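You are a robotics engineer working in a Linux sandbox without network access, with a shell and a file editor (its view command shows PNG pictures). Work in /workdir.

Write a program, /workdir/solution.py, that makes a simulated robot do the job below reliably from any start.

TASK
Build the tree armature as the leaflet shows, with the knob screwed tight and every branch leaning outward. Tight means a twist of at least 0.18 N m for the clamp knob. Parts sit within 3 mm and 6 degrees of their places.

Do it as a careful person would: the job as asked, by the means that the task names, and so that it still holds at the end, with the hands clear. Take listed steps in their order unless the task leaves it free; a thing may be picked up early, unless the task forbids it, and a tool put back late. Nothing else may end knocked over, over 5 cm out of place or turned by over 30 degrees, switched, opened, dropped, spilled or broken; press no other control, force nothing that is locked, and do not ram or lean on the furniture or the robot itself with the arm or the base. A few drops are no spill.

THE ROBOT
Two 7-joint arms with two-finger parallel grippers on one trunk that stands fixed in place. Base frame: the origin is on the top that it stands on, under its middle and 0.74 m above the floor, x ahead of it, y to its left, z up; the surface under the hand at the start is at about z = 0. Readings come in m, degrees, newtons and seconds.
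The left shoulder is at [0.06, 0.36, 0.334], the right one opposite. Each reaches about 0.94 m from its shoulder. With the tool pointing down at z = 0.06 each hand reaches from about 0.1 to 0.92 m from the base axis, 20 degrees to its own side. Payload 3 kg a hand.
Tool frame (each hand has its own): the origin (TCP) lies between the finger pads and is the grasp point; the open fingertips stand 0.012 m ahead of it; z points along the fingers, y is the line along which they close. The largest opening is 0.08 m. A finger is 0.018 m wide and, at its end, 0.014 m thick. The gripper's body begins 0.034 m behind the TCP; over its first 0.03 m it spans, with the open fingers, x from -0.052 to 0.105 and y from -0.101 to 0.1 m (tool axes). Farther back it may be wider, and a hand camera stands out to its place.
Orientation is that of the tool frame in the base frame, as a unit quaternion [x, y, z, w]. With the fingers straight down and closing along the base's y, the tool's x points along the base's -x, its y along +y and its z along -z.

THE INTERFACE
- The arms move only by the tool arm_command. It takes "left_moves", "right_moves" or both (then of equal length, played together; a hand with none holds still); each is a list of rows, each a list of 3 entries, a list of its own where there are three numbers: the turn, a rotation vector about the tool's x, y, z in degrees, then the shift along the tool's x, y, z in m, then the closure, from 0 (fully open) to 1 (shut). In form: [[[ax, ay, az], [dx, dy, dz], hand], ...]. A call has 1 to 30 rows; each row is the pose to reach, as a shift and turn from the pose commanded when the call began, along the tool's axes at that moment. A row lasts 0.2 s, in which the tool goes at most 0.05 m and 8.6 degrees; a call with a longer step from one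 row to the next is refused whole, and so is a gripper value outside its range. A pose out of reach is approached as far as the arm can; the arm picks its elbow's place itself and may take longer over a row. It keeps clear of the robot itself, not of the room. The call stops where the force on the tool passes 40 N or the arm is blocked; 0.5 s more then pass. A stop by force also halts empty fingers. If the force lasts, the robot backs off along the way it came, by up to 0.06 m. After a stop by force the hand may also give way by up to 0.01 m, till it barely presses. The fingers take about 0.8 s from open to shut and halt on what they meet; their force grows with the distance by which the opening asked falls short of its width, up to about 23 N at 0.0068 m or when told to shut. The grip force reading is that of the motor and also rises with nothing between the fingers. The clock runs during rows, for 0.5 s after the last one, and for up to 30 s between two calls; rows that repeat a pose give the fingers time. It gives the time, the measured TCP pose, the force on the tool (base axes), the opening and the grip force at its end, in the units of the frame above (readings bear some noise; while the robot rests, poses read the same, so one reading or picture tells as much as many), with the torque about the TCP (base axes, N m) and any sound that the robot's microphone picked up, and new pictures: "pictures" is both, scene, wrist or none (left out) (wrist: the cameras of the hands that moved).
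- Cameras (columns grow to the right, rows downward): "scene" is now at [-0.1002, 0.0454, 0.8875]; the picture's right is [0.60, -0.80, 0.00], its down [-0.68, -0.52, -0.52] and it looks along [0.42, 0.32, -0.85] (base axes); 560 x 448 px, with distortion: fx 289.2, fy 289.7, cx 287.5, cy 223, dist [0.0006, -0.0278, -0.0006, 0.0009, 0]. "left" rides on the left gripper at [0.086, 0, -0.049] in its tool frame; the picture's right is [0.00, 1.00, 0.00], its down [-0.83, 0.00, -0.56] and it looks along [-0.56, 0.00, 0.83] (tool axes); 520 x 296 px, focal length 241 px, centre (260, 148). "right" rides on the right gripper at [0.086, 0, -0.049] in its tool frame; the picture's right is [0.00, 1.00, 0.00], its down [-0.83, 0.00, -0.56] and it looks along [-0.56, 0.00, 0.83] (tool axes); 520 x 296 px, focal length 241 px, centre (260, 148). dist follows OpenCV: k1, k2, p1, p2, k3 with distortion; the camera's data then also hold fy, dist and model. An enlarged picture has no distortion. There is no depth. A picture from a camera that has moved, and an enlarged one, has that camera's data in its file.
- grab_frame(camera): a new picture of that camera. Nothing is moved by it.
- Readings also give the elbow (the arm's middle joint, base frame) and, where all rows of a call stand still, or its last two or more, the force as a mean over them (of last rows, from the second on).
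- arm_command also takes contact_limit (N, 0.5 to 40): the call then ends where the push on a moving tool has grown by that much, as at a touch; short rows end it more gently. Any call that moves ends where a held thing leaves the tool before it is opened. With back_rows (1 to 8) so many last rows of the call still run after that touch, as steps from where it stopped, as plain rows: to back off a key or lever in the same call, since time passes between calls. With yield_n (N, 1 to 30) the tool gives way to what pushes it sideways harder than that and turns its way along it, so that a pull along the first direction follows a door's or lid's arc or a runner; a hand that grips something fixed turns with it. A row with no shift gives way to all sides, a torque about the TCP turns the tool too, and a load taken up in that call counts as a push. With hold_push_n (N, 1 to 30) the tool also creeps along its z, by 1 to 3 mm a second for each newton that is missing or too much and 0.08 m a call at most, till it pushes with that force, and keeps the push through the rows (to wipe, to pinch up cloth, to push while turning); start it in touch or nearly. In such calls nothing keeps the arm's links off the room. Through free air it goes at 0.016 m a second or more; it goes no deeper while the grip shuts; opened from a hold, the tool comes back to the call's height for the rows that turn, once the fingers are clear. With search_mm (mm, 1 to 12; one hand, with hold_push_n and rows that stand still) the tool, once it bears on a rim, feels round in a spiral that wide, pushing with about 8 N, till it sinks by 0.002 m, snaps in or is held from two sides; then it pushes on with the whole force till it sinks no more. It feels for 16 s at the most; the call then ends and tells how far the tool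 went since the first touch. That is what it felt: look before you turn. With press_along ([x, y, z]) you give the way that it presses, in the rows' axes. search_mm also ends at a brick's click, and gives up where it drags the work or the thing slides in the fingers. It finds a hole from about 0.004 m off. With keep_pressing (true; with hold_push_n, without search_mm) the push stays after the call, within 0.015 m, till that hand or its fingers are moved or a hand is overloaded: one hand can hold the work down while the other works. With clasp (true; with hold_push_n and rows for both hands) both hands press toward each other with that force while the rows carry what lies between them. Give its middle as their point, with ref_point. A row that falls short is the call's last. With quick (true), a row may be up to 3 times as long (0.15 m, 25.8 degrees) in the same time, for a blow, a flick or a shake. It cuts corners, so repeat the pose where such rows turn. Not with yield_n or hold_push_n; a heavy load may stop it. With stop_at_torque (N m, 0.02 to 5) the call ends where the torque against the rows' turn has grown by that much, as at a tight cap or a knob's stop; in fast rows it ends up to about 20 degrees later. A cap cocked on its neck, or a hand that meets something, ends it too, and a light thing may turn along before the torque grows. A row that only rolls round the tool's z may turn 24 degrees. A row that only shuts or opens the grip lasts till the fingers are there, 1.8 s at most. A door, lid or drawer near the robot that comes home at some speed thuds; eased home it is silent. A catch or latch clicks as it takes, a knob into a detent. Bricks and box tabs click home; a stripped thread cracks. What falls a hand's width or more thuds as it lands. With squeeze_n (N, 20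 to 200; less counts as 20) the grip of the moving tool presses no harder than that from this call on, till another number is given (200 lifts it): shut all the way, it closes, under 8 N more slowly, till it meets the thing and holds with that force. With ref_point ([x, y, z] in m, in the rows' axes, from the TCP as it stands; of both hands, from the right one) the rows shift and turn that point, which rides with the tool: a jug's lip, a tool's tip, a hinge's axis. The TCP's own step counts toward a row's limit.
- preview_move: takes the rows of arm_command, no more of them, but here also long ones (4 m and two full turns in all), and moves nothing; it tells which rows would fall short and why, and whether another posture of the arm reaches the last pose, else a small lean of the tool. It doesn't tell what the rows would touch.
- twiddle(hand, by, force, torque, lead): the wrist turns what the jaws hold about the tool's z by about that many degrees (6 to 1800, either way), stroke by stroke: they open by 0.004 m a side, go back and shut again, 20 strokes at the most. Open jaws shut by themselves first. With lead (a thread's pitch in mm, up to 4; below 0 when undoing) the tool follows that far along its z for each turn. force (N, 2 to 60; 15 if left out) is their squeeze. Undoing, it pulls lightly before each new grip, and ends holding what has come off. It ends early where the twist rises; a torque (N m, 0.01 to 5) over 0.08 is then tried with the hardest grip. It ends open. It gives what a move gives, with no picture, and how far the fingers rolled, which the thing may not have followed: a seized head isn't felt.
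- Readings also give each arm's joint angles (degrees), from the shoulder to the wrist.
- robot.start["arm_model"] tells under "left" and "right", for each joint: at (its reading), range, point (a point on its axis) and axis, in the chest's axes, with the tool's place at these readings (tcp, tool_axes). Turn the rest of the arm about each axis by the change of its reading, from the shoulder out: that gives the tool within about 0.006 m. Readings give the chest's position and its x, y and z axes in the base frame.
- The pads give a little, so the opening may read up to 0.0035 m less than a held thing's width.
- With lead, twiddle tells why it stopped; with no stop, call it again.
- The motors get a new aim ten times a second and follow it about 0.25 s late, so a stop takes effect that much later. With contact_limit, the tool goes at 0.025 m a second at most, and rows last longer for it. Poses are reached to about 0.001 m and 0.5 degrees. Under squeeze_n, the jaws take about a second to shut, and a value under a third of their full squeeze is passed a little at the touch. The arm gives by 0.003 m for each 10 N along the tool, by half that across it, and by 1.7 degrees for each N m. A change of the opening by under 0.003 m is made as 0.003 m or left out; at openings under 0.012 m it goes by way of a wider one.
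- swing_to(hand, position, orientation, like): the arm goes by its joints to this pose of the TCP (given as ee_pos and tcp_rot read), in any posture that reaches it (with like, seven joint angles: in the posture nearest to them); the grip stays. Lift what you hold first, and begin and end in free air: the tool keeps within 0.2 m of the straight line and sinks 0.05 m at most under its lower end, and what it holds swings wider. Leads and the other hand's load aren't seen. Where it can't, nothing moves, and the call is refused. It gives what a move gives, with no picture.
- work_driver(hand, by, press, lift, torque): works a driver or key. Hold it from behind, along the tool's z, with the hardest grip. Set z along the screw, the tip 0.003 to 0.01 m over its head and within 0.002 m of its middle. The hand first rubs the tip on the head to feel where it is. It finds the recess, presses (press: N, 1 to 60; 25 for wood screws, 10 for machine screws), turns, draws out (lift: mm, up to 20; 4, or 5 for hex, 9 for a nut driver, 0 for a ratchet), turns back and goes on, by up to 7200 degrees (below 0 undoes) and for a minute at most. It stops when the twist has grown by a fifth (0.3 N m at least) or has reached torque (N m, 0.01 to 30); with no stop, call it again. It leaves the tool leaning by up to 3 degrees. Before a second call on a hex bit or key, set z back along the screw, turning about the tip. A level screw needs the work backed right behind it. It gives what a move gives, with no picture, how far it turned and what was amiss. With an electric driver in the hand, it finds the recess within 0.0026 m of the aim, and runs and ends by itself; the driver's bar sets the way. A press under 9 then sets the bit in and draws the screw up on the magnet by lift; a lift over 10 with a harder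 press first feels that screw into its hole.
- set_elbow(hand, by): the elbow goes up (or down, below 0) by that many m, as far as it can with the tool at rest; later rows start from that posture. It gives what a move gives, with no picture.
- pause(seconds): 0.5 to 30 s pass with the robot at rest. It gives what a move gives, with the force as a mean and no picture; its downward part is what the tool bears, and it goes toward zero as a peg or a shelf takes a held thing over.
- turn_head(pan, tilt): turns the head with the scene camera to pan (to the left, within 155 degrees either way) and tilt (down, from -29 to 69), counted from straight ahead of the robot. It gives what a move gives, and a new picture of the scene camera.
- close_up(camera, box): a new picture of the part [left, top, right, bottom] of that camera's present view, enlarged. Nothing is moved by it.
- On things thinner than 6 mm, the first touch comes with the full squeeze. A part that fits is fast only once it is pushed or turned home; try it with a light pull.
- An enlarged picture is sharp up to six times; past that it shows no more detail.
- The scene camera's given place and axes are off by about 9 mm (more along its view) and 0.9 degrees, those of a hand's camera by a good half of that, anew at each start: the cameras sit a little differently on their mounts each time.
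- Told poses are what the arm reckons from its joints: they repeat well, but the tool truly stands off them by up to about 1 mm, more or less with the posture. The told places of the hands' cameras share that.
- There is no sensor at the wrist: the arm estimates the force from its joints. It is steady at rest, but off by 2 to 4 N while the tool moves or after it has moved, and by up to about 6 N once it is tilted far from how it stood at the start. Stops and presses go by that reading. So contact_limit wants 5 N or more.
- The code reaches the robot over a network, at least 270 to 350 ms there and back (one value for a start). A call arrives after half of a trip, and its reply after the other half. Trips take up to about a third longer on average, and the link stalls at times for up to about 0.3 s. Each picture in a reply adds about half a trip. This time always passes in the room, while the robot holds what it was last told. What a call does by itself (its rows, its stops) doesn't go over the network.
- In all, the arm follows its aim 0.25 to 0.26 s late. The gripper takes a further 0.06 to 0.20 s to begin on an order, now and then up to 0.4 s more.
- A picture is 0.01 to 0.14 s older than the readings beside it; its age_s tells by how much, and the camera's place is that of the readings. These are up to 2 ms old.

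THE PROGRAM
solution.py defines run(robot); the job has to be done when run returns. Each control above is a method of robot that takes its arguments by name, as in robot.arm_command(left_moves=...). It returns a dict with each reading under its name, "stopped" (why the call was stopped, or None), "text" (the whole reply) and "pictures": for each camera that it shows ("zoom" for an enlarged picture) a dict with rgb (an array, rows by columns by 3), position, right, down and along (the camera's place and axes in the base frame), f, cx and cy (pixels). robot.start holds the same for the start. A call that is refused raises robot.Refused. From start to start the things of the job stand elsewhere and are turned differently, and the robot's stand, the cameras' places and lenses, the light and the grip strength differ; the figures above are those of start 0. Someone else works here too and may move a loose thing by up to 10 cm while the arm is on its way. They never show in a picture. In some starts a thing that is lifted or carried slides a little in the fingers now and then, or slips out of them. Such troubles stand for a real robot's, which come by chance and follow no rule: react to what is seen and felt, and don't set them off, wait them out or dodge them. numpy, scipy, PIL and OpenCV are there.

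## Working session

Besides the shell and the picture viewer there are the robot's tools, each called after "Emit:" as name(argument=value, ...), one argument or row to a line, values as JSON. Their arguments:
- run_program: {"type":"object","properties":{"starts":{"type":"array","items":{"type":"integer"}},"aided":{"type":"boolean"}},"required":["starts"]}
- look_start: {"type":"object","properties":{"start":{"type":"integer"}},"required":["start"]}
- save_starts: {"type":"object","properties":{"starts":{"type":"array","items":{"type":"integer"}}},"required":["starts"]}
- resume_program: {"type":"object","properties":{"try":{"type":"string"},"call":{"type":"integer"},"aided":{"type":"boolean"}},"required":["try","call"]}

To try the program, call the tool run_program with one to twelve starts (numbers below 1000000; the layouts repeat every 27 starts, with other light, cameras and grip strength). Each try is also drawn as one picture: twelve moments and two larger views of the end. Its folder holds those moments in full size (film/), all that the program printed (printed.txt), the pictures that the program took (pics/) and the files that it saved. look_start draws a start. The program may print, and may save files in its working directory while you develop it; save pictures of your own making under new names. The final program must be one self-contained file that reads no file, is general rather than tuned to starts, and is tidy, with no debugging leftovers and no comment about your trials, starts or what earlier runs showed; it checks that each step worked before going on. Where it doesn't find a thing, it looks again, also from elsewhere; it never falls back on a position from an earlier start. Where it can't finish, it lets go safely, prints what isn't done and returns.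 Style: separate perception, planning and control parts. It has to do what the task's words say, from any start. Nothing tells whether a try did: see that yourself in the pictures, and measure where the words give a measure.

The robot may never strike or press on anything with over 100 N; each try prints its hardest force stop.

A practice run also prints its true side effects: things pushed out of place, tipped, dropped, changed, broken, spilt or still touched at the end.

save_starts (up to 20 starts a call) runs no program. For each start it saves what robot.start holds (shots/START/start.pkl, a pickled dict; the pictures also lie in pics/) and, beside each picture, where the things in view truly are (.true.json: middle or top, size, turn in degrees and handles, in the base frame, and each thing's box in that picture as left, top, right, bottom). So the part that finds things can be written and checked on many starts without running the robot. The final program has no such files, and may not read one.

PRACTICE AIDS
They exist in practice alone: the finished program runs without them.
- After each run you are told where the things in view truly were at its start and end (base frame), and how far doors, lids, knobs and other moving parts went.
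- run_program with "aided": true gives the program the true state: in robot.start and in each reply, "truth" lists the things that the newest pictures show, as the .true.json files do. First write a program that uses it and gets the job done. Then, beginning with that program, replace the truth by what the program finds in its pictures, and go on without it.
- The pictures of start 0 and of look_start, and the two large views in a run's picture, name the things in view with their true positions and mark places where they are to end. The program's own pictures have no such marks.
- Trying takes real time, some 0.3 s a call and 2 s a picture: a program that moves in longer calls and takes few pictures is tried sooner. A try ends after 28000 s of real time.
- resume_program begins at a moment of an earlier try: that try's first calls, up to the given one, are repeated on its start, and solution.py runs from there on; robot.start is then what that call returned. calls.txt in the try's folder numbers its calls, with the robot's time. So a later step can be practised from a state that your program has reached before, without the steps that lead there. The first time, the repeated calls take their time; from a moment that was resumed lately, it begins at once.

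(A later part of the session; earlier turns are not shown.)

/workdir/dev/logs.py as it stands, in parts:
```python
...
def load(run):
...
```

```bash
cd /workdir; cat src/c_perception.py src/c2_scene.py src/d1_kinematics.py
```

```text
# ---------------------------------------------------------------- perception

ON_TABLE = np.array([1, 1, 0, 0, 0, 1.0])
MAP_CELL = 3
MAP_X, MAP_Y = np.meshgrid(np.arange(0, 800, MAP_CELL), np.arange(-600, 1000, MAP_CELL))


class Camera:
    """A hand's camera: its pose on the tool, and the table's colour as it sees it."""

    def __init__(self, mount):
        self.mount, self.white = mount, None


class View:
    """One picture, with the pose of the tool that carried the camera."""

    def __init__(self, picture, camera, tool, opening):
        self.camera, self.tool = camera, tool
        self.f, self.centre = picture['f'], np.array([picture['cx'], picture['cy']]) - 0.5
        self.image = cv2.GaussianBlur(np.log(picture['rgb'].astype(np.float32) + 10), (0, 0), 0.8)
        self.size = np.array(self.image.shape[1::-1])
        self.fingers = Thing('fingers', Kind(make_fingers(opening)), tool)
        self._edges = None

    @property
    def pose(self):
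        return self.tool @ self.camera.mount

    def project(self, points):
        local = apply(inverse(self.pose), points)
        return local[..., :2] / np.maximum(local[..., 2:], 1) * self.f + self.centre

    def covers(self, pixels, border=3):
        return ((pixels > border) & (pixels < self.size - 1 - border)).all(-1)

    def scale(self, point):
        """Pixels per mm at a point."""
        return self.f / max(apply(inverse(self.pose), point)[2], 30)

    def edges(self):
        """Edge strength from 0 to 1, in one map for each of eight directions of the normal."""
        if self._edges is None:
            dx, dy = (cv2.Sobel(self.image, cv2.CV_32F, i, 1 - i, scale=1 / 8) for i in (1, 0))
            xx, xy, yy = (cv2.GaussianBlur(p.sum(2), (0, 0), 1) for p in (dx * dx, dx * dy, dy * dy))
            maps = []
            for angle in np.arange(8) * np.pi / 8:
                across = np.sqrt(np.maximum((xx - yy) * np.cos(2 * angle) + 2 * xy * np.sin(2 * angle), 0))
                maps.append(across / (across + 0.04 + 0.3 * np.sqrt(xx + yy)))
            self._edges = np.array(maps, np.float32)
        return self._edges

    def colour(self, name):
        """Where the picture shows a colour, judged against the table."""
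        red, green, blue = np.moveaxis(self.image - self.camera.white, 2, 0)
        warm, yellow = red - green, green - blue
        if name == 'dark':
            around = cv2.morphologyEx(green, cv2.MORPH_CLOSE, np.ones((51, 51)))
            return (green < around - 0.5) & (green < -0.55) & (np.abs(warm) < 0.12) & (yellow < 0.1)
        return {'green': warm < -0.15,
                'yellow': (yellow > 0.42) & (warm > 0),
                'brown': (warm > 0.13) & (yellow > 0.13) & (yellow < 2.2 * warm),
                'wood': (warm > 0.02) & (yellow > 0.09) & (yellow > 1.55 * warm) & (yellow < 0.5)}[name]

    def clear(self):
        """Where the fingers don't hide the room."""
        mask = np.ones(self.size[::-1], np.uint8)
        for corners in self.fingers.shape.corners:
            hull = cv2.convexHull(self.project(apply(self.tool, corners)).round().astype(np.int32))
            cv2.fillConvexPoly(mask, hull, 0)
        return cv2.erode(mask, np.ones((25, 25)), borderValue=1)


def table_colour(views):
    return np.median(np.vstack([view.image[view.clear() > 0] for view in views]), axis=0)


def visible_samples(view, shape, pose, others):
    """The shape's edge samples that the view shows: their points and directions."""
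    eye = view.pose[:3, 3]
    points, directions, one, other, probes = np.moveaxis(shape.samples, 1, 0)
    local_eye = apply(inverse(pose), eye)
    facing = [((local_eye - points) * normal).sum(1) > 0 for normal in (one, other)]
    seen = np.where(shape.smooth, facing[0] != facing[1], facing[0] | facing[1])
    seen &= view.covers(view.project(apply(pose, points)))
    seen[seen] = ~shape.hides(probes[seen], local_eye)
    sight = apply(pose, shape.middle) - eye
    for thing in [view.fingers, *others]:
        nearest = eye + sight * np.clip((thing.middle - eye) @ sight / (sight @ sight), 0, 1)
        if np.linalg.norm(thing.middle - nearest) < thing.shape.radius + shape.radius:
            back = inverse(thing.pose)
            seen[seen] = ~thing.shape.hides(apply(back @ pose, probes[seen]), apply(back, eye))
    return points[seen], directions[seen]


def linearise(view, pose, samples, pivot):
    """Pixels and edge normals of samples, and how the pixels move with a nudge of the pivot."""
    points, directions = apply(pose, samples[0]), samples[1] @ pose[:3, :3].T
    pixels = view.project(points)
    normals = unit(view.project(points + 0.1 * directions) - pixels)[:, ::-1] * (1, -1)
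    axes, arms = pivot[:3, :3].T, points - pivot[:3, 3]
    moves = [*axes, *(np.radians(np.cross(axis, arms)) for axis in axes)]
    return pixels, normals, np.stack([(view.project(points + 0.01 * m) - pixels) / 0.01 for m in moves], -1)


def nearest_edges(view, pixels, normals, spread):
    """Offset (pixels) and strength of the likeliest edge along each normal."""
    offsets = np.arange(-np.ceil(2.5 * spread) - 2, np.ceil(2.5 * spread) + 2.1, 0.5)
    profile = 0
    for side in (-2, -1, 0, 1, 2):
        at = (pixels + side * normals[:, ::-1] * (1, -1))[:, None] + offsets[:, None] * normals[:, None]
        profile = profile + cv2.remap(view.image, at.astype(np.float32), None, cv2.INTER_CUBIC,
                                      borderMode=cv2.BORDER_REPLICATE) / 5
    slope, offsets = np.linalg.norm(profile[:, 2:] - profile[:, :-2], axis=2), offsets[2:-2]
    before, here, after = slope[:, :-2], slope[:, 1:-1], slope[:, 2:]
    strength = ((here >= before) & (here > after)) * here / (here + 0.04)
    best = np.arange(len(pixels)), (strength * np.exp(-0.5 * (offsets / spread) ** 2)).argmax(1)
    fine = 0.25 * (before - after)[best] / np.minimum((before - 2 * here + after)[best], -1e-9)
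    return offsets[best[1]] + np.clip(fine, -0.3, 0.3), strength[best]


def edge_equations(view, pose, samples, pivot, spread):
    """Weighted linear equations for the nudge that lays the samples on the picture's edges."""
    pixels, normals, motion = linearise(view, pose, samples, pivot)
    scale = view.scale(apply(pose, samples[0].mean(0)))
    spread *= max(1, 0.25 * scale)
    offsets, strength = nearest_edges(view, pixels, normals, spread)
    weight = strength / (1 + (offsets / spread) ** 2) / np.hypot(spread, 0.2 * scale)
    support = np.mean((strength > 0.3) & (np.abs(offsets) < 0.8 + 0.15 * scale))
    return np.einsum('ni,nij->nj', normals, motion) * weight[:, None], offsets * weight, support


def coarse_search(view, pose, samples, pivot, slack):
    """The nudge, within the slack, that lays the most samples on edges of their direction."""
    every = 1 + len(samples[0]) // 160
    pixels, normals, motion = linearise(view, pose, (samples[0][::every], samples[1][::every]), pivot)
    _, sizes, ways = np.linalg.svd((motion * slack).reshape(-1, 6) / np.sqrt(len(pixels)), full_matrices=False)
    cell = max(1.5, np.prod(5 * np.maximum(sizes[:3], 1)) ** (1 / 3) / 19)
    ticks = [np.arange(-int(2.5 * s / cell), int(2.5 * s / cell) + 1) * cell / max(s, 1e-6) for s in sizes[:3]]
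    grid = np.stack(np.meshgrid(*ticks), -1).reshape(-1, 3)
    grid = grid[(grid ** 2).sum(1) < 7.5]
    steps = grid @ ways[:3] * slack
    moved = (pixels + (steps @ motion.reshape(-1, 6).T).reshape(len(steps), -1, 2)).round().astype(int)
    moved = np.clip(moved, 0, view.size - 1)
    maps = view.edges()
    if cell > 2:
        maps = np.array([cv2.GaussianBlur(m, (0, 0), 0.4 * cell) for m in maps])
    channel = np.round(np.arctan2(normals[:, 1], normals[:, 0]) / np.pi * 8).astype(int) % 8
    scores = maps[channel, moved[..., 1], moved[..., 0]].mean(1) * (1 - 0.015 * (grid ** 2).sum(1))
    return steps[scores.argmax()], cell


class Match:
    """A fitted pose, the share of its edge samples that the picture bears out, and their number."""

    def __init__(self, pose, support=0.0, count=0):
        self.pose, self.support, self.count = pose, support, count


def fit(view, shape, guess, slack, others=(), pivot=None):
    """Fits a shape to a picture. The slack is the guess's likely error in the pivot's axes."""
    pivot = frame(guess[:3, 3]) if pivot is None else pivot
    slack = np.maximum(slack, 1e-3)
    local, total = inverse(pivot) @ guess, np.zeros(6)
    for spread in (None, 2.0, 1.5, 1.2, 1.0, 1.0):
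        moved = pivot @ nudge(total)
        if spread in (None, 2.0, 1.2):
            samples = visible_samples(view, shape, moved @ local, others)
            if len(samples[0]) < 12:
                return Match(guess)
        if spread is None:
            total, cell = coarse_search(view, guess, samples, pivot, slack)
            continue
        rows, offsets, support = edge_equations(view, moved @ local, samples, frame(moved[:3, 3], pivot[:3, :3]),
                                                max(spread, 0.6 * cell))
        cell /= 2
        total = total + np.linalg.solve(rows.T @ rows + np.diag(slack ** -2), rows.T @ offsets - total / slack ** 2)
    return Match(pivot @ nudge(total) @ local, support, len(offsets))


def adjust(sightings, things):
    """Refines the cameras' mounts and the poses of things on the table, all together.

    A sighting is a view, a thing and its match in that view.
    """
    cameras = list(dict.fromkeys(view.camera for view, _, _ in sightings))
    unknowns = cameras + list(dict.fromkeys(thing for _, thing, _ in sightings))
    slack = np.concatenate([(5, 5, 5, 0.6, 0.6, 0.6) if u in cameras else 20 * ON_TABLE + 0.01 for u in unknowns])
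    total = np.zeros(len(slack))
    seen = [inverse(view.pose) @ match.pose for view, _, match in sightings]
    samples = [visible_samples(view, thing.shape, match.pose, [t for t in things if t is not thing])
               for view, thing, match in sightings]
    for spread in (None, None, 2.0, 1.5, 1.2, 1.0, 1.0):
        normal, right = np.diag(slack ** -2), -total / slack ** 2
        for (view, thing, _), local, points in zip(sightings, seen, samples):
            if spread is None:
                pixels, normals, motion = linearise(view, thing.pose, points, thing.pose)
                offsets = ((view.project(apply(view.pose @ local, points[0])) - pixels) * normals).sum(1) / 3
                rows = np.einsum('ni,nij->nj', normals, motion) / 3
            else:
                rows, offsets, _ = edge_equations(view, thing.pose, points, thing.pose, spread)
            between = inverse(thing.pose) @ view.pose
            carry = np.array([difference(np.eye(4), between @ nudge(-0.01 * e) @ inverse(between))
                              for e in np.eye(6)]).T / 0.01
            rows = np.hstack([rows @ carry, rows])
            at = np.concatenate([6 * unknowns.index(u) + np.arange(6) for u in (view.camera, thing)])
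            normal[np.ix_(at, at)] += rows.T @ rows
            right[at] += rows.T @ offsets
        step = np.linalg.solve(normal, right)
        total += step
        for unknown, change in zip(unknowns, step.reshape(-1, 6)):
            if unknown in cameras:
                unknown.mount = unknown.mount @ nudge(change)
            else:
                unknown.pose = unknown.pose @ nudge(change)


def top_view(views, colour, height):
    """A map of the table: which share of the views show the colour at that height."""
    points = np.dstack([MAP_X, MAP_Y, np.full(MAP_X.shape, height)])
    total, weights = 0, 0.02
    for view in views:
        pixels = view.project(points).astype(np.float32)
        layers = np.dstack([view.colour(colour), np.ones(view.size[::-1])]) * view.clear()[..., None]
        layers = cv2.remap(layers.astype(np.float32), pixels, None, cv2.INTER_LINEAR)
        steep = unit(view.pose[:3, 3] - points)[..., 2] ** 3
        total, weights = total + layers[..., 0] * steep, weights + layers[..., 1] * steep
    return total / weights


def spot(views, kind, count=3):
    """The likeliest poses of a kind of thing on the table, by its coloured pattern."""
    points = np.vstack([kind.inside, kind.outside])
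    weights = np.r_[[1 / len(kind.inside)] * len(kind.inside), [-1 / len(kind.outside)] * len(kind.outside)]
    heights, layer = np.unique(points[:, 2].round(), return_inverse=True)
    maps = np.array([top_view(views, kind.colour, height) for height in heights])
    size = np.linalg.norm(points[:, :2], axis=1).max()
    stride = 1 + int(size / 70)
    cells = stride * np.argwhere(maps[layer[0], ::stride, ::stride] > 0.3)
    found = []
    for yaw in np.arange(0, max(kind.symmetry, 1), min(15, 500 / size)):
        offsets = np.round(apply(turn(Z, yaw), points)[:, 1::-1] / MAP_CELL).astype(int)
        at = np.clip((cells - offsets[0])[:, None] + offsets, 0, np.array(MAP_X.shape) - 1)
        scores = maps[layer, at[..., 0], at[..., 1]] @ weights
        found.append(np.c_[scores, (cells - offsets[0])[:, ::-1] * MAP_CELL + (MAP_X[0, 0], MAP_Y[0, 0]),
                           np.full(len(cells), yaw)])
    found, poses = np.vstack(found), []
    while len(poses) < count and len(found) and found[:, 0].max() > 0.25:
        score, x, y, yaw = found[found[:, 0].argmax()]
        poses.append((score, shift(x, y) @ turn(Z, yaw)))
        found = found[np.hypot(found[:, 1] - x, found[:, 2] - y) > 0.7 * size]
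    return poses


def best_fit(view, kind, guess, slack, others):
    """Fits a thing on the table; where its outline hides its turn, every turn is tried."""
    turns = np.arange(0, 90, 22.5) if kind in RINGS or kind is SPACER else (0,)
    matches = [fit(view, kind.shape, guess @ turn(Z, angle), slack, others) for angle in turns]
    return max(matches, key=lambda match: match.support)


def sight(views, thing, guess, slack, others, most=3):
    """Fits a thing in the views that show it best, and gives the sightings and their worth."""
    def merit(view):
        shown = len(visible_samples(view, thing.shape, guess, others)[0])
        middle = apply(guess, thing.shape.middle)
        return shown * view.scale(middle) * unit(view.pose[:3, 3] - middle)[2]

    merits = np.array([merit(view) for view in views])
    chosen = [views[i] for i in np.argsort(-merits)[:most] if merits[i] > 0.2 * merits.max()]
    sightings = [(view, thing, best_fit(view, thing.kind, guess, slack, others)) for view in chosen]
    sightings.sort(key=lambda sighting: -sighting[2].support)
    return sightings, np.mean([match.support for _, _, match in sightings[:2]] or 0)


def identify(views, thing, others, error=3, most=3):
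    """Finds a thing on the table, apart from the other things. Gives its sightings, if any."""
    best, best_worth = [], 0
    free = [(score, pose) for score, pose in spot(views, thing.kind, 12)
            if all(t.shape.gap(apply(inverse(t.pose), [pose[:3, 3] + 8 * Z]))[0] > 6 for t in others)]
    for score, pose in free[:4]:
        if score + 1 > best_worth:
            sightings, support = sight(views, thing, pose, error * ON_TABLE, others, most)
            print('   cand', thing.name, '%.2f %.2f' % (score, support), pose[:2, 3], [round(m.support, 2) for _, _, m in sightings]) if DEBUG else 0
            if support > 0.4 and score + support > best_worth:
                best, best_worth = sightings, score + support
    if best:
        thing.pose = best[0][2].pose
    return [s for s in best if s[2].support > 0.4 and distance(s[2].pose, thing.pose) < 5 * error]

DEBUG = False

# ------------------------------------------------------------------ planning

def angle_about(axis, u, v):
    """The angle that turns u towards v about the axis."""
    return np.arctan2(np.cross(u, v) @ axis, (u * v).sum(-1) - (u @ axis) * (v @ axis))


def two_angles(a, b, u, v, branch):
    """Angles about a and b such that turning u about b, then about a, gives v."""
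    ab, normal = a @ b, np.cross(a, b)
    middle = (((v @ a) - ab * (u @ b))[:, None] * a + ((u @ b) - ab * (v @ a))[:, None] * b) / (1 - ab ** 2)
    with np.errstate(invalid='ignore'):
        middle += (branch * np.sqrt((u * u).sum(-1) - (middle * middle).sum(-1)))[:, None] * unit(normal)
    return angle_about(a, middle, v), angle_about(b, u, middle)


def rotate(rotations, vectors):
    return (rotations @ vectors[..., None])[..., 0]


class Kinematics:
    """An arm with a ball shoulder and crossing wrist axes. Joint angles are in degrees."""

    def __init__(self, start, side):
        model = start['arm_model'][side]
        chest = frame(1000 * np.array(start['chest position']), np.array(start['chest axes']).T)
        axes = Rotation.from_matrix(np.array(model['tool_axes']).T).as_matrix()
        self.rest = np.array(model['at'], float)
        self.low, self.high = np.array(model['range'], float).T
        self.points = apply(chest, 1000 * np.array(model['point']))
        self.axes = unit(np.array(model['axis']) @ chest[:3, :3].T)
        self.tool = chest @ frame(1000 * np.array(model['tcp']), axes)
        self.shoulder = self.points[0]

    def forward(self, postures):
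        """Joint points (n, 7, 3) and tool poses (n, 4, 4) of several postures."""
        angles = np.radians(np.atleast_2d(postures) - self.rest)
        poses = np.tile(np.eye(4), (len(angles), 1, 1))
        joints = []
        for axis, point, angle in zip(self.axes, self.points, angles.T):
            joints.append(poses[:, :3, :3] @ point + poses[:, :3, 3])
            poses[:, :3, :3] = poses[:, :3, :3] @ spin(axis, angle)
            poses[:, :3, 3] = joints[-1] - poses[:, :3, :3] @ point
        return np.stack(joints, 1), poses @ self.tool

    def postures(self, goal):
        """All postures that reach a tool pose, swept over the angle of the last joint."""
        a, (shoulder, _, _, elbow, wrist, _, flange) = self.axes, self.points
        rolls = np.radians(np.arange(self.low[6], self.high[6], 2.0) - self.rest[6])
        q7, wrist_side, shoulder_side = (g.ravel() for g in np.meshgrid(rolls, (1, -1), (1, -1)))
        change = goal @ inverse(self.tool)
        whole = change[:3, :3] @ spin(a[6], -q7)
        reach = apply(change, flange) + whole @ (wrist - flange) - shoulder
        fore, upper = wrist - elbow, shoulder - elbow
        lengths = np.linalg.norm(fore), np.linalg.norm(upper)
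        with np.errstate(invalid='ignore'):
            bend = np.arccos((fore @ fore + upper @ upper - (reach * reach).sum(-1)) / (2 * np.prod(lengths)))
        folded = angle_about(a[3], fore, upper)
        q4 = folded - np.sign(folded) * bend
        back = rotate(whole.transpose(0, 2, 1), -reach)
        q5, q6 = two_angles(a[4], a[5], back, spin(a[3], -q4) @ upper - fore, wrist_side)
        ball = whole @ (spin(a[3], q4) @ spin(a[4], q5) @ spin(a[5], q6)).transpose(0, 2, 1)
        q1, q2 = two_angles(a[0], a[1], np.tile(a[2], (len(q7), 1)), ball @ a[2], shoulder_side)
        last = (spin(a[0], q1) @ spin(a[1], q2)).transpose(0, 2, 1) @ ball
        q3 = angle_about(a[2], a[1], last @ a[1])
        found = np.degrees(np.c_[q1, q2, q3, q4, q5, q6, q7]) + self.rest
        found = (found - self.low) % 360 + self.low
        return found[((found > self.low + 2) & (found < self.high - 2)).all(1)]

    def strain(self, postures):
        """How awkward postures are: near a joint's limit, twisted, or with the arm stretched."""
        margin = np.minimum(postures - self.low, self.high - postures)
        margin[:, 3] = np.minimum(2 * margin[:, 3], postures[:, 3] - 30)
        twist = (postures[:, 2] / 90) ** 2 + (postures[:, 4] / 70) ** 2
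        return 3 * (np.maximum(1 - margin / 22, 0) ** 2).sum(1) + twist
```

```bash
cd /workdir; cat dev/logwrap.py dev/logs.py dev/draw.py dev/t_spot.py dev/t_id.py; cat solution.py | head -80; ls runs
```

```text
# ---- development wrapper (not part of the final program)
import pickle as _pickle, traceback as _tb
class _Log:
    def __init__(s, robot):
        s._r = robot; s.start = robot.start; s.Refused = robot.Refused; s._f = open('log.pkl', 'wb'); s._w('start', {}, robot.start)
    def _w(s, name, kw, r):
        if isinstance(r, dict):
            r = dict(r); r['pictures'] = {k: dict(p, rgb=cv2.imencode('.png', p['rgb'], [cv2.IMWRITE_PNG_COMPRESSION, 1])[1]) for k, p in (r.get('pictures') or {}).items()}
        _pickle.dump((name, kw, r), s._f); s._f.flush()
    def __getattr__(s, name):
        def call(**kw):
            try: r = getattr(s._r, name)(**kw)
            except s.Refused as e:
                s._w(name, kw, str(e)); raise
            s._w(name, kw, r); return r
        return call
_run = run
def run(robot):
    _run(_Log(robot))
import pickle, cv2, glob, numpy as np
def load(run):
    if not run.startswith('/'): run=sorted(glob.glob(f'/workdir/runs/{run}*'))[0] if not glob.glob(f'/workdir/runs/{run}') else f'/workdir/runs/{run}'
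    out=[]
    with open(run+'/log.pkl','rb') as f:
        while True:
            try: n,kw,r=pickle.load(f)
            except (EOFError,pickle.UnpicklingError): break
            if isinstance(r,dict):
                for p in r['pictures'].values(): p['rgb']=cv2.imdecode(p['rgb'],1)
            out.append((n,kw,r))
    return out
def truth(L,upto=None):
    T={}
    for n,kw,r in L[:upto]:
        if isinstance(r,dict) and r.get('truth'):
            seen={}
            for t in r['truth']: seen.setdefault(t['name'],[]).append(t)
            for k,v in seen.items():
                if len(v)>=len(T.get(k,[])): T[k]=v
    return T
import cv2, numpy as np
def base(view,s=1.5):
    im=np.exp(view.image)-10; im=im/np.percentile(im,97)
    return cv2.resize(np.uint8(255*np.clip(im[:,:,::-1],0,1)**0.7),None,fx=s,fy=s,interpolation=cv2.INTER_CUBIC)
def dots(im,k,view,shape,pose,others=(),s=1.5,col=(0,255,0)):
    P,D=k.visible_samples(view,shape,pose,others)
    if not len(P): return
    pix,nr,_=k.linearise(view,pose,(P,D),pose); sc=view.scale(k.apply(pose,P.mean(0)))
    off,st=k.nearest_edges(view,pix,nr,max(1,0.25*sc)); ok=(st>0.3)&(np.abs(off)<0.8+0.15*sc)
    for u,o in zip(pix,ok): cv2.circle(im,tuple(int(a) for a in((u+0.5)*s-0.5)*16),15,col if o else (0,0,255),-1,cv2.LINE_AA,4)
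def grid(ims,cols,out='/workdir/tmp/m.png'):
    ims=list(ims)
    while len(ims)%cols: ims.append(ims[0]*0)
    cv2.imwrite(out,np.vstack([np.hstack(ims[i:i+cols]) for i in range(0,len(ims),cols)]))
import sys,time; sys.path.insert(0,'/workdir/dev'); sys.path.insert(0,'/workdir/tmp')
from logs import *
from k import *
np.set_printoptions(precision=2,suppress=True,linewidth=200)
def views_of(L):
    st=L[0][2]; cams={}; V=[]
    def tool(h): return frame(1000*np.array(st[h+'_ee_pos']),Rotation.from_quat(st[h+'_tcp_rot']).as_matrix())
    for h in('left','right'):
        p=st['pictures'][h]; cams[h]=Camera(inverse(tool(h))@frame(1000*p['position'],Rotation.from_matrix(np.c_[p['right'],p['down'],p['along']]).as_matrix()))
    for n,kw,r in L:
        if isinstance(r,str): continue
        if 'left_ee_pos' in r: st=r
        if n=='close_up' and kw['box'][0]==0:
            h=kw['camera']; V.append(View(r['pictures']['zoom'],cams[h],tool(h),st[h+'_grip_width']*1000))
    for c in cams.values(): c.white=table_colour([v for v in V if v.camera is c])
    return cams,V
KINDS={'armature board':BOARD,'armature leaflet':LEAFLET,'branch holder':HOLDER,'large cork ring':RINGS[0],'medium cork ring':RINGS[1],'small cork ring':RINGS[2],'four-way hub':FOUR_WAY_HUB,'two-way hub':TWO_WAY_HUB,'spacer':SPACER,'clamp knob':KNOB}
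def err(pose,t,kind):
    return np.hypot(*(pose[:2,3]-1000*np.array(t['centre'][:2]))),((heading(pose)-t['yaw']+kind.symmetry/2)%kind.symmetry-kind.symmetry/2 if kind.symmetry else 0)
if __name__=='__main__':
  for s in sys.argv[1:]:
    L=load(f'012_start{s}'); T=truth(L); cams,V=views_of(L); t0=time.time(); line=s
    for n,k in KINDS.items():
        line+=' | '+n.split()[-1 if 'arm' in n or 'ho' in n else 0][:4]+' '+' '.join('%.2f:%.0f/%.0f'%(sc,*err(p,T[n][0],k)) if err(p,T[n][0],k)[0]<30 else '%.2fx'%sc for sc,p in spot(V,k))
    print(line,'%.1fs'%(time.time()-t0))
from t_spot import *
import k
for s in sys.argv[1:]:
    if s=='d': k.DEBUG=True; continue
    L=load(f'012_start{s}'); T=truth(L); cams,V=views_of(L); t0=time.time(); line=s
    M0={h:c.mount.copy() for h,c in cams.items()}
    things={n:Thing(n,kk) for n,kk in KINDS.items()}; S=[]
    for n,t in things.items():
        known=[x for x in things.values() if x.pose is not None]
        new=identify(V,t,known,6 if n=='armature board' else 3,8 if n=='armature board' else 4)
        if not new: line+=' MISSING '+n
        if t.kind is not LEAFLET: S+=new
        t.sup=[round(m.support,2) for _,_,m in new]
        if n=='armature board': adjust(S,[t]); S=sight(V,t,t.pose,2*ON_TABLE,[],8)[0]; S=[x for x in S if x[2].support>0.4]
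    known=[x for x in things.values() if x.pose is not None]
    adjust(S,known)
    for n,t in things.items():
        if t.pose is not None: line+=' | '+n.split()[-1 if 'arm' in n or 'ho' in n else 0][:3]+' %.1f/%.0f %.2f,%d'%(*err(t.pose,T[n][0],t.kind),np.mean(t.sup[:2]),len(t.sup))
    print(line,'%.1fs'%(time.time()-t0)); print('     ',*[difference(M0[h],c.mount) for h,c in cams.items()])
import draw
ims=[]
for v in V[3:]:
    im=draw.base(v)
    for t in known: draw.dots(im,k,v,t.shape,t.pose,[x for x in known if x is not t])
    im[cv2.resize(cv2.morphologyEx(v.clear(),cv2.MORPH_GRADIENT,np.ones((2,2))),im.shape[1::-1])>0]=(255,0,0)
    ims.append(im)
draw.grid(ims,2)
"""Builds the tree armature: post, rings, hubs, spacer, knob and branches.

Lengths are in mm and poses are 4 x 4 matrices in the base frame. The file has
six parts: geometry, models, perception, planning, control and the job itself.
"""
import itertools

import cv2
import numpy as np
from scipy.spatial.transform import Rotation

X, Y, Z = np.eye(3)


# ------------------------------------------------------------------ geometry

def frame(position=(0, 0, 0), rotation=np.eye(3)):
    pose = np.eye(4)
    pose[:3, :3], pose[:3, 3] = rotation, position
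    return pose


def shift(x=0.0, y=0.0, z=0.0):
    return frame((x, y, z))


def turn(axis, degrees):
    return frame(rotation=spin(axis, np.radians(degrees)))


def spin(axis, angle):
    """Rotation matrices about one axis, for one angle or an array of them (radians)."""
    cross = np.cross(np.eye(3), axis)
    angle = np.asarray(angle)[..., None, None]
    return np.eye(3) + np.sin(angle) * cross + (1 - np.cos(angle)) * (cross @ cross)


def inverse(pose):
    return np.linalg.inv(pose)


def apply(pose, points):
    return np.asarray(points) @ pose[:3, :3].T + pose[:3, 3]


def unit(vectors):
    return vectors / np.maximum(np.linalg.norm(vectors, axis=-1, keepdims=True), 1e-9)


def nudge(step):
    """The pose change for a shift (mm) and a rotation vector (degrees)."""
    return frame(step[:3], Rotation.from_rotvec(step[3:], degrees=True).as_matrix())


def difference(start, goal):
    """Shift and rotation vector that lead from one pose to another, in the first one's axes."""
    change = inverse(start) @ goal
    return np.r_[change[:3, 3], Rotation.from_matrix(change[:3, :3]).as_rotvec(degrees=True)]


def distance(a, b):
    return np.linalg.norm(a[:3, 3] - b[:3, 3])


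def raised(pose, height):
    return shift(z=height) @ pose


def heading(pose):
    return np.degrees(np.arctan2(pose[1, 0], pose[0, 0]))


def lean(pose):
    return np.degrees(np.arccos(np.clip(pose[2, 2], -1, 1)))


def pointing_down(x, y, z, yaw):
    """A tool pose with the fingers down and the camera towards the given direction."""
    return shift(x, y, z) @ turn(Z, yaw) @ turn(X, 180)

002_start1
003_start3
004_start3
005_start3
006_start10
007_start10
008_start10
009_start10
010_start10
011_start1
011_start2
011_start4
011_start5
011_start6
011_start7
011_start8
011_start9
012_start27
012_start28
012_start29
012_start31
012_start32
012_start33
012_start34
012_start36
012_start38
012_start39
```

View /workdir/start0/pics/000_scene.png

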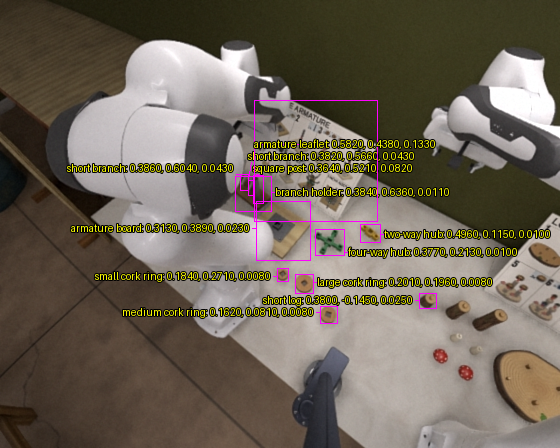

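```bash
cd /workdir; sed -n '/^def run/,$p' solution.py | head -5; grep -n "swing_to\|close_up\|arm_command" solution.py; ls runs/010_start10 runs/012_start27; cat runs/010_start10/calls.txt | cut -c1-220 | tail -30; ls tmp shots 2>/dev/null | head -60
```

```text
def run(robot):
    st=robot.start; K={h:Kinematics(st,h) for h in('left','right')}
    def pose(h): return frame(1000*np.array(st[h+'_ee_pos']),Rotation.from_quat(st[h+'_tcp_rot']).as_matrix())
    rows={}
    for h in K:
165:    st=robot.arm_command(**rows)
170:            try: st=robot.swing_to(hand=h,position=list(g[:3,3]/1000),orientation=list(Rotation.from_matrix(g[:3,:3]).as_quat()),like=list(q))
174:            robot.close_up(camera=h,box=[0,0,520,296])
175:            if h=='left' and yaw==180: robot.close_up(camera=h,box=[60,70,460,296])
runs/010_start10:
calls.txt
film
film.png
pics
printed.txt
solution.py

runs/012_start27:
calls.txt
film
film.png
log.pkl
pics
printed.txt
solution.py
237 486.3 s arm_command
238 488.5 s arm_command
239 489.9 s pause
240 490.2 s grab_frame
241 491.6 s arm_command
242 493.0 s arm_command
243 494.4 s pause
244 494.7 s grab_frame
245 495.1 s grab_frame
246 498.5 s arm_command
247 501.2 s arm_command
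248 504.4 s arm_command
249 514.0 s arm_command
250 515.7 s arm_command
251 516.0 s grab_frame
252 517.7 s arm_command
253 518.0 s grab_frame
254 519.2 s arm_command
255 521.4 s arm_command
256 524.2 s arm_command
257 527.8 s swing_to
258 538.4 s arm_command
259 540.8 s arm_command
260 541.1 s grab_frame
261 543.6 s arm_command
262 543.9 s grab_frame
263 546.5 s arm_command
264 546.8 s grab_frame
265 548.1 s arm_command
266 550.5 s arm_command
shots:
0
1
10
11
12
13
2
3
4
5
6
7
8
9

tmp:
a.png
b.png
k.py
leaf.png
m.png
m0.png
m1.png
parts.png
survey_main.py
```

```bash
cd /workdir; cat runs/010_start10/solution.py | cut -c1-260; cat tmp/survey_main.py
```

```text
import sys; sys.path.insert(0,'/workdir/dev')
from ex import *
def run(robot):
    x=X(robot); t0=time.time()
    x.move('right',[0.245,0.10,0.22],down(-90),grip=0.3)
    x.move('right',[0.245,0.24,0.22],down(180))
    x.move('right',[0.255,0.259,0.02],down(177),contact_limit=10,step=0.05)
    for i in range(2):
        p,R=x.pose('right'); r=x.move('right',p+[0.02,0,0],contact_limit=30); x.tell('right','board')
    x.move('right',p+[-0.01,0,0]); x.dz('right',0.25)
    x.move('right',[0.40,-0.10,0.27])
    x.swing('left',[0.385,0.45,0.25],down(87),like=[-20,-25,0,150,0,50,-110])
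    x.move('left',[0.385,0.375,0.02],down(87),grip=0.3,contact_limit=10,step=0.05)
    for i in range(3):
        p,R=x.pose('left'); r=x.move('left',p+[0,-0.04,0],contact_limit=30); x.tell('left','board')
    x.move('left',p+[0,0.01,0]); x.dz('left',0.25)
    print(time.time()-t0)
def run(robot):
    st=robot.start; K={h:Kinematics(st,h) for h in('left','right')}
    def pose(h): return frame(1000*np.array(st[h+'_ee_pos']),Rotation.from_quat(st[h+'_tcp_rot']).as_matrix())
    rows={}
    for h in K:
        p=pose(h); d=difference(p,raised(p,max(0,330-p[2,3])))
        rows[h+'_moves']=[[[0,0,0],list(d[:3]/1000*(i+1)/3),0] for i in range(3)]
    st=robot.arm_command(**rows)
    for h,(x,y) in(('right',(370,40)),('left',(400,430))):
        for yaw in ((90,180,-90,0) if h=='left' else (-90,180,90,0)):
            g=pointing_down(x,y,320,yaw); Q=K[h].postures(g); now=np.array(st[h+'_joint angles'])
            q=Q[(K[h].strain(Q)+0.1*(((Q-now)/90)**2).sum(1)).argmin()]; t=st['clock']
            try: st=robot.swing_to(hand=h,position=list(g[:3,3]/1000),orientation=list(Rotation.from_matrix(g[:3,:3]).as_quat()),like=list(q))
            except robot.Refused as e: print('refused',h,yaw,e); continue
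            t1=st['clock']; p1=pose(h); st=robot.pause(seconds=0.5)
            print(h[0],yaw,'%.1f'%(t1-t),np.abs(q-st[h+'_joint angles']).max().round(1),np.abs(difference(p1,pose(h))).max().round(2),end='; ')
            robot.close_up(camera=h,box=[0,0,520,296])
            if h=='left' and yaw==180: robot.close_up(camera=h,box=[60,70,460,296])
```

View /workdir/runs/010_start10/film.png

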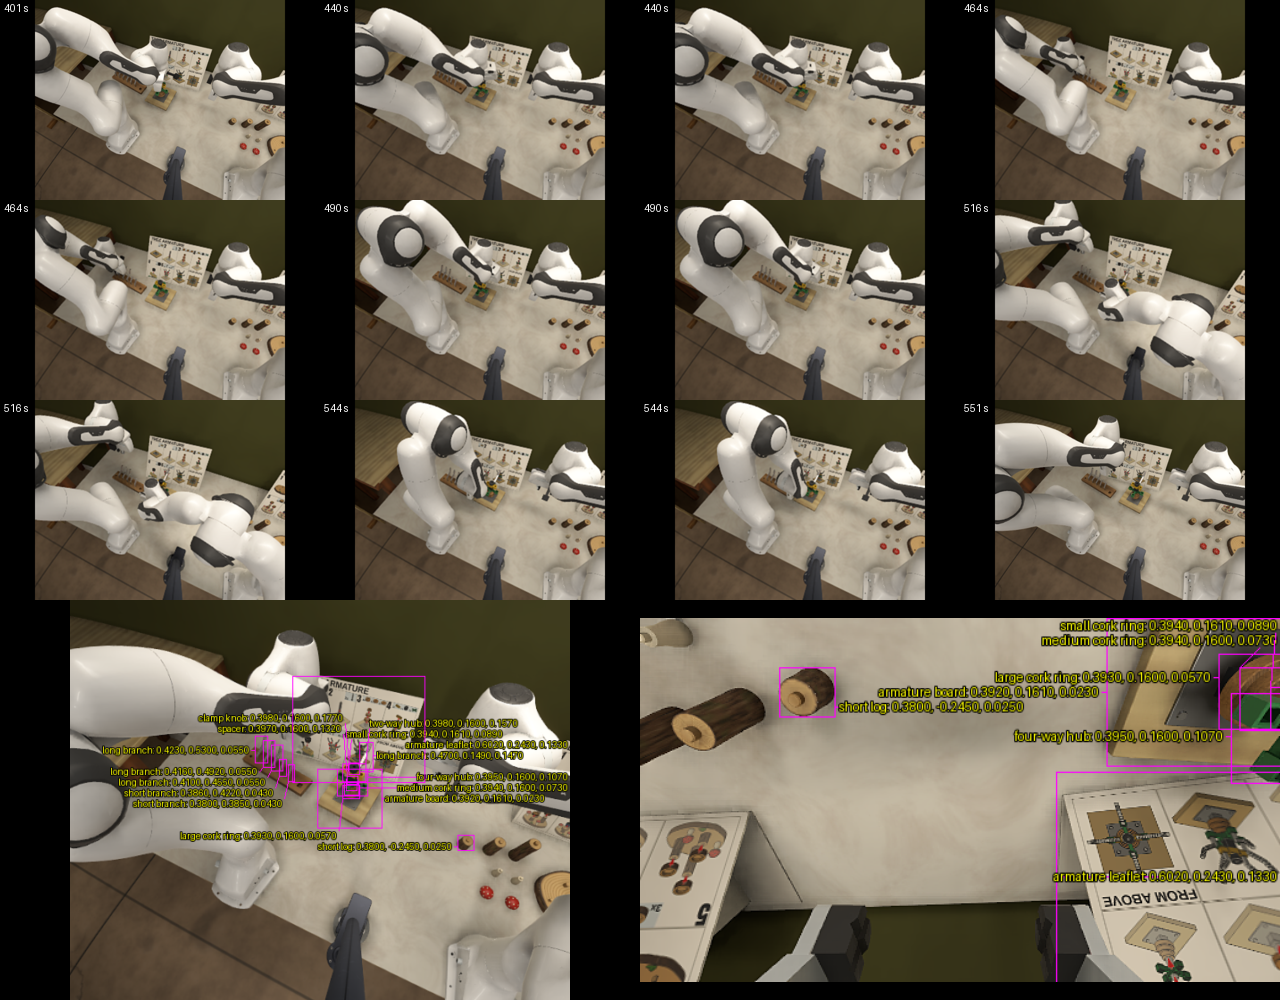

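```bash
cd /workdir; cat > dev/layouts.py <<'E'
import json,glob,numpy as np,sys
sys.path.insert(0,'/workdir/dev')
from logs import *
def layout(s):
    T={}
    for f in glob.glob(f'/workdir/shots/{s}/**/*.true.json',recursive=True):
        d=json.load(open(f)); d=d if isinstance(d,list) else d.get('things',d)
        for t in d:
            if not any(np.allclose(t['centre'],u['centre'],atol=0.003) for u in T.get(t['name'],[])): T.setdefault(t['name'],[]).append(t)
    for r in glob.glob(f'/workdir/runs/012_start{s+27}'):
        for n,kw,rep in load(r):
            if isinstance(rep,dict):
                for t in rep.get('truth') or []:
                    if not any(np.allclose(t['centre'],u['centre'],atol=0.003) for u in T.get(t['name'],[])): T.setdefault(t['name'],[]).append(t)
    return T
if __name__=='__main__':
    import pickle
    A={s:layout(s) for s in range(14)}; pickle.dump(A,open('/workdir/tmp/layouts.pkl','wb'))
    print(sorted({n for T in A.values() for n in T}))
    print(A[0]['long branch'][0])
    ours=['armature board','large cork ring','medium cork ring','small cork ring','four-way hub','two-way hub','spacer','clamp knob']
    mine=ours+['armature leaflet','branch holder','square post','long branch','short branch']
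    for s,T in A.items():
        line=str(s)
        if 'branch holder' in T:
            h=T['branch holder'][0]; a=np.radians(h['yaw']); R=np.array([[np.cos(a),np.sin(a)],[-np.sin(a),np.cos(a)]])
            for n in('square post','short branch','long branch'):
                line+=' '+n[0:2]+' '+' '.join(sorted('%.0f,%.0f'%tuple(R@(1000*(np.array(t['centre'][:2])-h['centre'][:2]))) for t in T.get(n,[])))
        d=min((1000*np.hypot(*(np.array(T[n][0]['centre'][:2])-t['centre'][:2])),n,m,t['size'][2]) for n in ours if n in T for m in T if m not in mine for t in T[m])
        print(line,'| %.0f %s - %s %.2f'%d,[n for n in mine if n not in T])
    L=load('012_start27')
    for n,kw,r in L:
        if n=='close_up': print(kw,r['pictures']['zoom']['rgb'].shape,r['pictures']['zoom']['f'],list(r)); 
    print(L[2][2]['text'][:600])
E
python dev/layouts.py; sed -n 1,58p dev/ex.py | cut -c1-240
```

```text
['armature board', 'armature leaflet', 'branch holder', 'clamp knob', 'four-way hub', 'large cork ring', 'long branch', 'medium cork ring', 'short branch', 'short log', 'small cork ring', 'spacer', 'square post', 'two-way hub']
{'name': 'long branch', 'centre': [0.417, 0.753, 0.055], 'size': [0.067, 0.01, 0.102], 'yaw': -5.0, 'tilt': 3, 'foot_top_z': [0.002, 0.108]}
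0 sq 116,-10 sh 32,5 70,4 lo -119,23 -44,22 -6,22 -82,22 | 285 two-way hub - short log 0.05 []
1 sq 117,-8 sh 32,6 71,6 lo -120,23 -43,23 -6,23 -82,23 | 188 two-way hub - short log 0.05 []
2 sq 117,-10 sh 32,5 70,5 lo -119,22 -43,22 -5,21 -81,22 | 184 medium cork ring - short log 0.05 []
import numpy as np, cv2, pickle, time, sys
from scipy.spatial.transform import Rotation as Rot
from kin0 import Kin, down
np.set_printoptions(precision=4,suppress=True,linewidth=200)
def tilt(R,deg): return R@Rot.from_euler('y',deg,degrees=True).as_matrix()
class X:
    def __init__(s,robot):
        s.r=robot; s.st=robot.start; s.grip={h:float(np.clip(1-s.st[h+'_grip_width']/0.08,0,1)) for h in('left','right')}; s.log=[]
        d=pickle.load(open('/workdir/shots/3/start.pkl','rb'))
        s.k={h:Kin(d,h) for h in('left','right')}
        s.truth=s.st.get('truth')
    def upd(s,r):
        if 'left_ee_pos' in r: s.st=r
        if r.get('truth'): s.truth=r['truth']
        return r
    def pose(s,h): return np.array(s.st[h+'_ee_pos']),Rot.from_quat(s.st[h+'_tcp_rot']).as_matrix()
    def move(s,h,p=None,R=None,grip=None,step=0.04,**kw):
        p0,R0=s.pose(h); p=p0 if p is None else np.array(p,float); R=R0 if R is None else R
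        if grip is not None: s.grip[h]=grip
        d=R0.T@(p-p0); w=Rot.from_matrix(R0.T@R).as_rotvec(degrees=True)
        n=int(max(1,np.ceil(np.linalg.norm(d)/step),np.ceil(np.linalg.norm(w)/8)))
        rows=[[list(w*(i+1)/n),list(d*(i+1)/n),s.grip[h]] for i in range(n)]
        r=s.upd(s.r.arm_command(**{h+'_moves':rows},**kw))
        p1,R1=s.pose(h)
        print(h,'t',r['clock'],'at',p1,'err',(p1-p)*1000,np.round(Rot.from_matrix(R1@R.T).as_rotvec(degrees=True),2),'q',r[h+'_joint angles'],'F',r[h+'_contact_force'],'w',r[h+'_grip_width'],r['stopped'])
        return r
    def swing(s,h,p,R,like=None):
        kw={} if like is None else dict(like=list(like))
        r=s.upd(s.r.swing_to(hand=h,position=list(p),orientation=list(Rot.from_matrix(R).as_quat()),**kw))
        p1,R1=s.pose(h)
        print(h,'swing t',r['clock'],'err',(p1-p)*1000,'q',r[h+'_joint angles'],r['stopped'])
        return r
    def shot(s,name,cam,box=None):
        if box is None: r=s.r.grab_frame(camera=cam); p=r['pictures'][cam]
        else: r=s.r.close_up(camera=cam,box=[int(b) for b in box]); p=r['pictures']['zoom']
        s.upd(r)
        s.log.append(dict(name=name,cam=cam,pic=p,st={k:v for k,v in s.st.items() if k!='pictures'},keys=list(r)))
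        cv2.imwrite(f'x_{name}.png',p['rgb'][:,:,::-1])
        pickle.dump(s.log,open('log.pkl','wb'))
        return p
    def zoom(s,name,cam,pt,z=3):
        p,R=s.pose(cam); c=p+R@[0.086,0,-0.049]
        Rc=R@np.array([[0,1,0],[-0.827,0,-0.562],[-0.562,0,0.827]]).T
        v=Rc.T@(np.array(pt)-c); u=241.2*v[:2]/v[2]+[260,148]
        hw,hh=260/z,148/z
        u=np.clip(u,[hw,hh],[520-hw,296-hh])
        return s.shot(name,cam,[u[0]-hw,u[1]-hh,u[0]+hw,u[1]+hh])
    def wait(s,t=0.6): return s.upd(s.r.pause(seconds=t))
    def go(s,h,p=None,R=None,**kw):
        p0,R0=s.pose(h); p=p0 if p is None else p; R=R0 if R is None else R
        s.move(h,p,R,**kw); s.wait(); s.move(h,p,R); s.wait()
        p1,R1=s.pose(h); print('   settled',(p1-p)*1000,np.round(Rot.from_matrix(R1@R.T).as_rotvec(degrees=True),2))
    def dz(s,h,d,**kw):
        p,R=s.pose(h); r=s.move(h,p+[0,0,d],R,**kw); print('     ',[l for l in r['text'].split('\n') if not l.startswith(('left','right','chest','head','clock'))]); return r
    def tell(s,h,*names):
        s.upd(s.r.grab_frame(camera=h))
        for t in s.truth:
            if any(n in t['name'] for n in names): print('   TRUTH',{k:v for k,v in t.items() if k not in('box','size')})Traceback (most recent call last):
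  File "/workdir/dev/layouts.py", line 29, in <module>
    d=min((1000*np.hypot(*(np.array(T[n][0]['centre'][:2])-t['centre'][:2])),n,m,t['size'][2]) for n in ours if n in T for m in T if m not in mine for t in T[m])
ValueError: min() iterable argument is empty
```

```bash
cd /workdir; sed -i 's/for m in T if m not in mine for t in T\[m\])/for m in T if m not in mine for t in T[m]) if "short log" in T else (0,"","",0)/' dev/layouts.py; python dev/layouts.py | tail -n +6 | cut -c1-250; grep -h "thud\|click" runs/00[6-9]*/printed.txt | sort | uniq -c | head; tail -12 runs/009_start10/printed.txt | cut -c1-400
```

```text
3 sq 116,-9 sh 31,4 69,4 lo -120,21 -45,21 -7,21 -83,21 | 0  -  0.00 ['armature leaflet']
4 sq 117,-9 sh 33,5 70,5 lo -119,22 -44,22 -5,21 -82,22 | 0  -  0.00 []
5 sq 116,-7 sh 32,6 70,7 lo -120,22 -45,22 -6,22 -82,22 | 202 two-way hub - short log 0.05 []
6 sq 116,-8 sh 32,6 70,6 lo -120,21 -44,22 -7,22 -82,21 | 0  -  0.00 []
7 sq 117,-9 sh 32,5 70,5 lo -119,22 -43,22 -5,22 -81,22 | 0  -  0.00 []
8 sq 116,-9 sh 32,6 71,5 lo -120,24 -44,22 -6,22 -82,24 | 0  -  0.00 ['clamp knob']
9 sq 116,-9 sh 32,5 70,5 lo -120,23 -44,23 -6,22 -82,23 | 0  -  0.00 []
10 | 0  -  0.00 ['branch holder']
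11 sq 116,-10 sh 32,5 70,5 lo -120,22 -44,22 -6,22 -82,22 | 168 two-way hub - short log 0.05 []
12 sq 116,-8 sh 32,5 70,5 lo -120,23 -44,22 -6,22 -82,23 | 240 two-way hub - short log 0.05 []
13 sq 116,-7 sh 32,6 70,6 lo -120,22 -44,22 -6,23 -82,22 | 0  -  0.00 ['spacer', 'clamp knob']
{'camera': 'right', 'box': [0, 0, 520, 296]} (296, 520, 3) 241.2 ['stopped', 'text', '1.00 times; it has an f, cx and cy of its own', 'truth', 'pictures']
{'camera': 'right', 'box': [0, 0, 520, 296]} (296, 520, 3) 241.2 ['stopped', 'text', '1.00 times; it has an f, cx and cy of its own', 'truth', 'pictures']
{'camera': 'right', 'box': [0, 0, 520, 296]} (296, 520, 3) 241.2 ['stopped', 'text', '1.00 times; it has an f, cx and cy of its own', 'truth', 'pictures']
{'camera': 'left', 'box': [0, 0, 520, 296]} (296, 520, 3) 241.2 ['stopped', 'text', '1.00 times; it has an f, cx and cy of its own', 'truth', 'pictures']
{'camera': 'left', 'box': [0, 0, 520, 296]} (296, 520, 3) 241.2 ['stopped', 'text', '1.00 times; it has an f, cx and cy of its own', 'truth', 'pictures']
{'camera': 'left', 'box': [60, 70, 460, 296]} (296, 520, 3) 313.6 ['stopped', 'text', '1.30 times; it has an f, cx and cy of its own', 'truth', 'pictures']
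{'camera': 'left', 'box': [0, 0, 520, 296]} (296, 520, 3) 241.2 ['stopped', 'text', '1.00 times; it has an f, cx and cy of its own', 'truth', 'pictures']
{'camera': 'left', 'box': [0, 0, 520, 296]} (296, 520, 3) 241.2 ['stopped', 'text', '1.00 times; it has an f, cx and cy of its own', 'truth', 'pictures']
clock: 4.2
left_ee_pos: [0.4479, 0.5008, 0.3303]
left_tcp_rot: [0.001, 1.0, 0.0, -0.001]
left_contact_force: [0.2, -0.2, -0.2]
left_wrist_torque: [0.0, -0.03, 0.03]
left_grip_width: 0.08
left_gripper_force: 0.1
left_joint angles: [-20.8, -23.4, 0.8, 143.2, 0.3, 60.2, -20.3]
left_elbow: [0.0139, 0.3409, 0.6569]
right_ee_pos: [0.3701, 0.0405, 0.3205]
right_tcp_rot: [0.708, -0.706, 0.002, 0.001]
right_contact_force: [0.6, -0.2, -0.8]
right_wrist_torque: [-0.11, 0.21, 0.02]
right_grip_width: 0.08
right_gripper_force: 0.1
right_joint angles: [52.1, -6.2, 0.2, 127.6, -0.2, 58.6, -37.7]
right_elbow: 
   TRUTH {'name': 'armature board', 'centre': [0.369, 0.259, 0.023], 'yaw': -93.0, 'tilt': 0, 'foot_top_z': [0.0, 0.045]}
right t 507.4 at [0.4506 0.2209 0.1441] err [ 1.4 -0.7  0.9] [ 0.33  0.49 -0.23] q [74.8, 40.2, -22.7, 92.2, 21.0, 49.5, -44.8] F [6.7, -1.2, 3.7] w 0.0 None
   TRUTH {'name': 'armature board', 'centre': [0.366, 0.259, 0.03], 'yaw': -93.0, 'tilt': 6, 'foot_top_z': [-0.001, 0.061]}
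right t 509.7 at [0.4245 0.2311 0.1432] err [-1.1  0.2 -0.9] [-0.24 -0.09  0.65] q [76.9, 39.2, -22.2, 93.8, 20.0, 48.7, -42.9] F [3.7, -2.9, 3.2] w 0.0 None
   TRUTH {'name': 'armature board', 'centre': [0.362, 0.259, 0.038], 'yaw': -93.0, 'tilt': 12, 'foot_top_z': [-0.002, 0.078]}
right t 512.0 at [0.3998 0.2408 0.1456] err [ 0.3 -0.3  2.4] [0.33 0.63 0.58] q [79.5, 38.4, -22.7, 94.9, 21.2, 48.6, -42.1] F [4.2, -7.2, 8.3] w 0.0 None
   TRUTH {'name': 'armature board', 'centre': [0.356, 0.259, 0.047], 'yaw': -94.0, 'tilt': 20, 'foot_top_z': [-0.003, 0.097]}
right t 513.5 at [0.4335 0.231  0.1403] err [-1.  -0.1 -2.9] [-0.49 -0.46 -0.9 ] q [76.4, 40.5, -22.6, 92.1, 20.8, 49.5, -43.5] F [3.4, 0.6, 1.1] w 0.0 None
right t 515.6 at [0.4509 0.0503 0.0504] err [0.9 0.3 0.4] [ 0.07 -0.73  0.15] q [69.4, 32.9, -21.1, 122.8, 28.2, 26.5, -62.7] F [0.3, -0.7, 2.4] w 0.0 None
right t 518.4 at [0.4513 0.0516 0.249 ] err [ 0.4  1.3 -1.4] [-0.08 -0.08 -0.  ] q [75.6, 9.1, -30.0, 122.0, 7.5, 48.3, -48.0] F [0.1, -1.4, 2.0] w 0.0 None
      ['stops so far: 1, the hardest at 45 N']
261.940238237381
```

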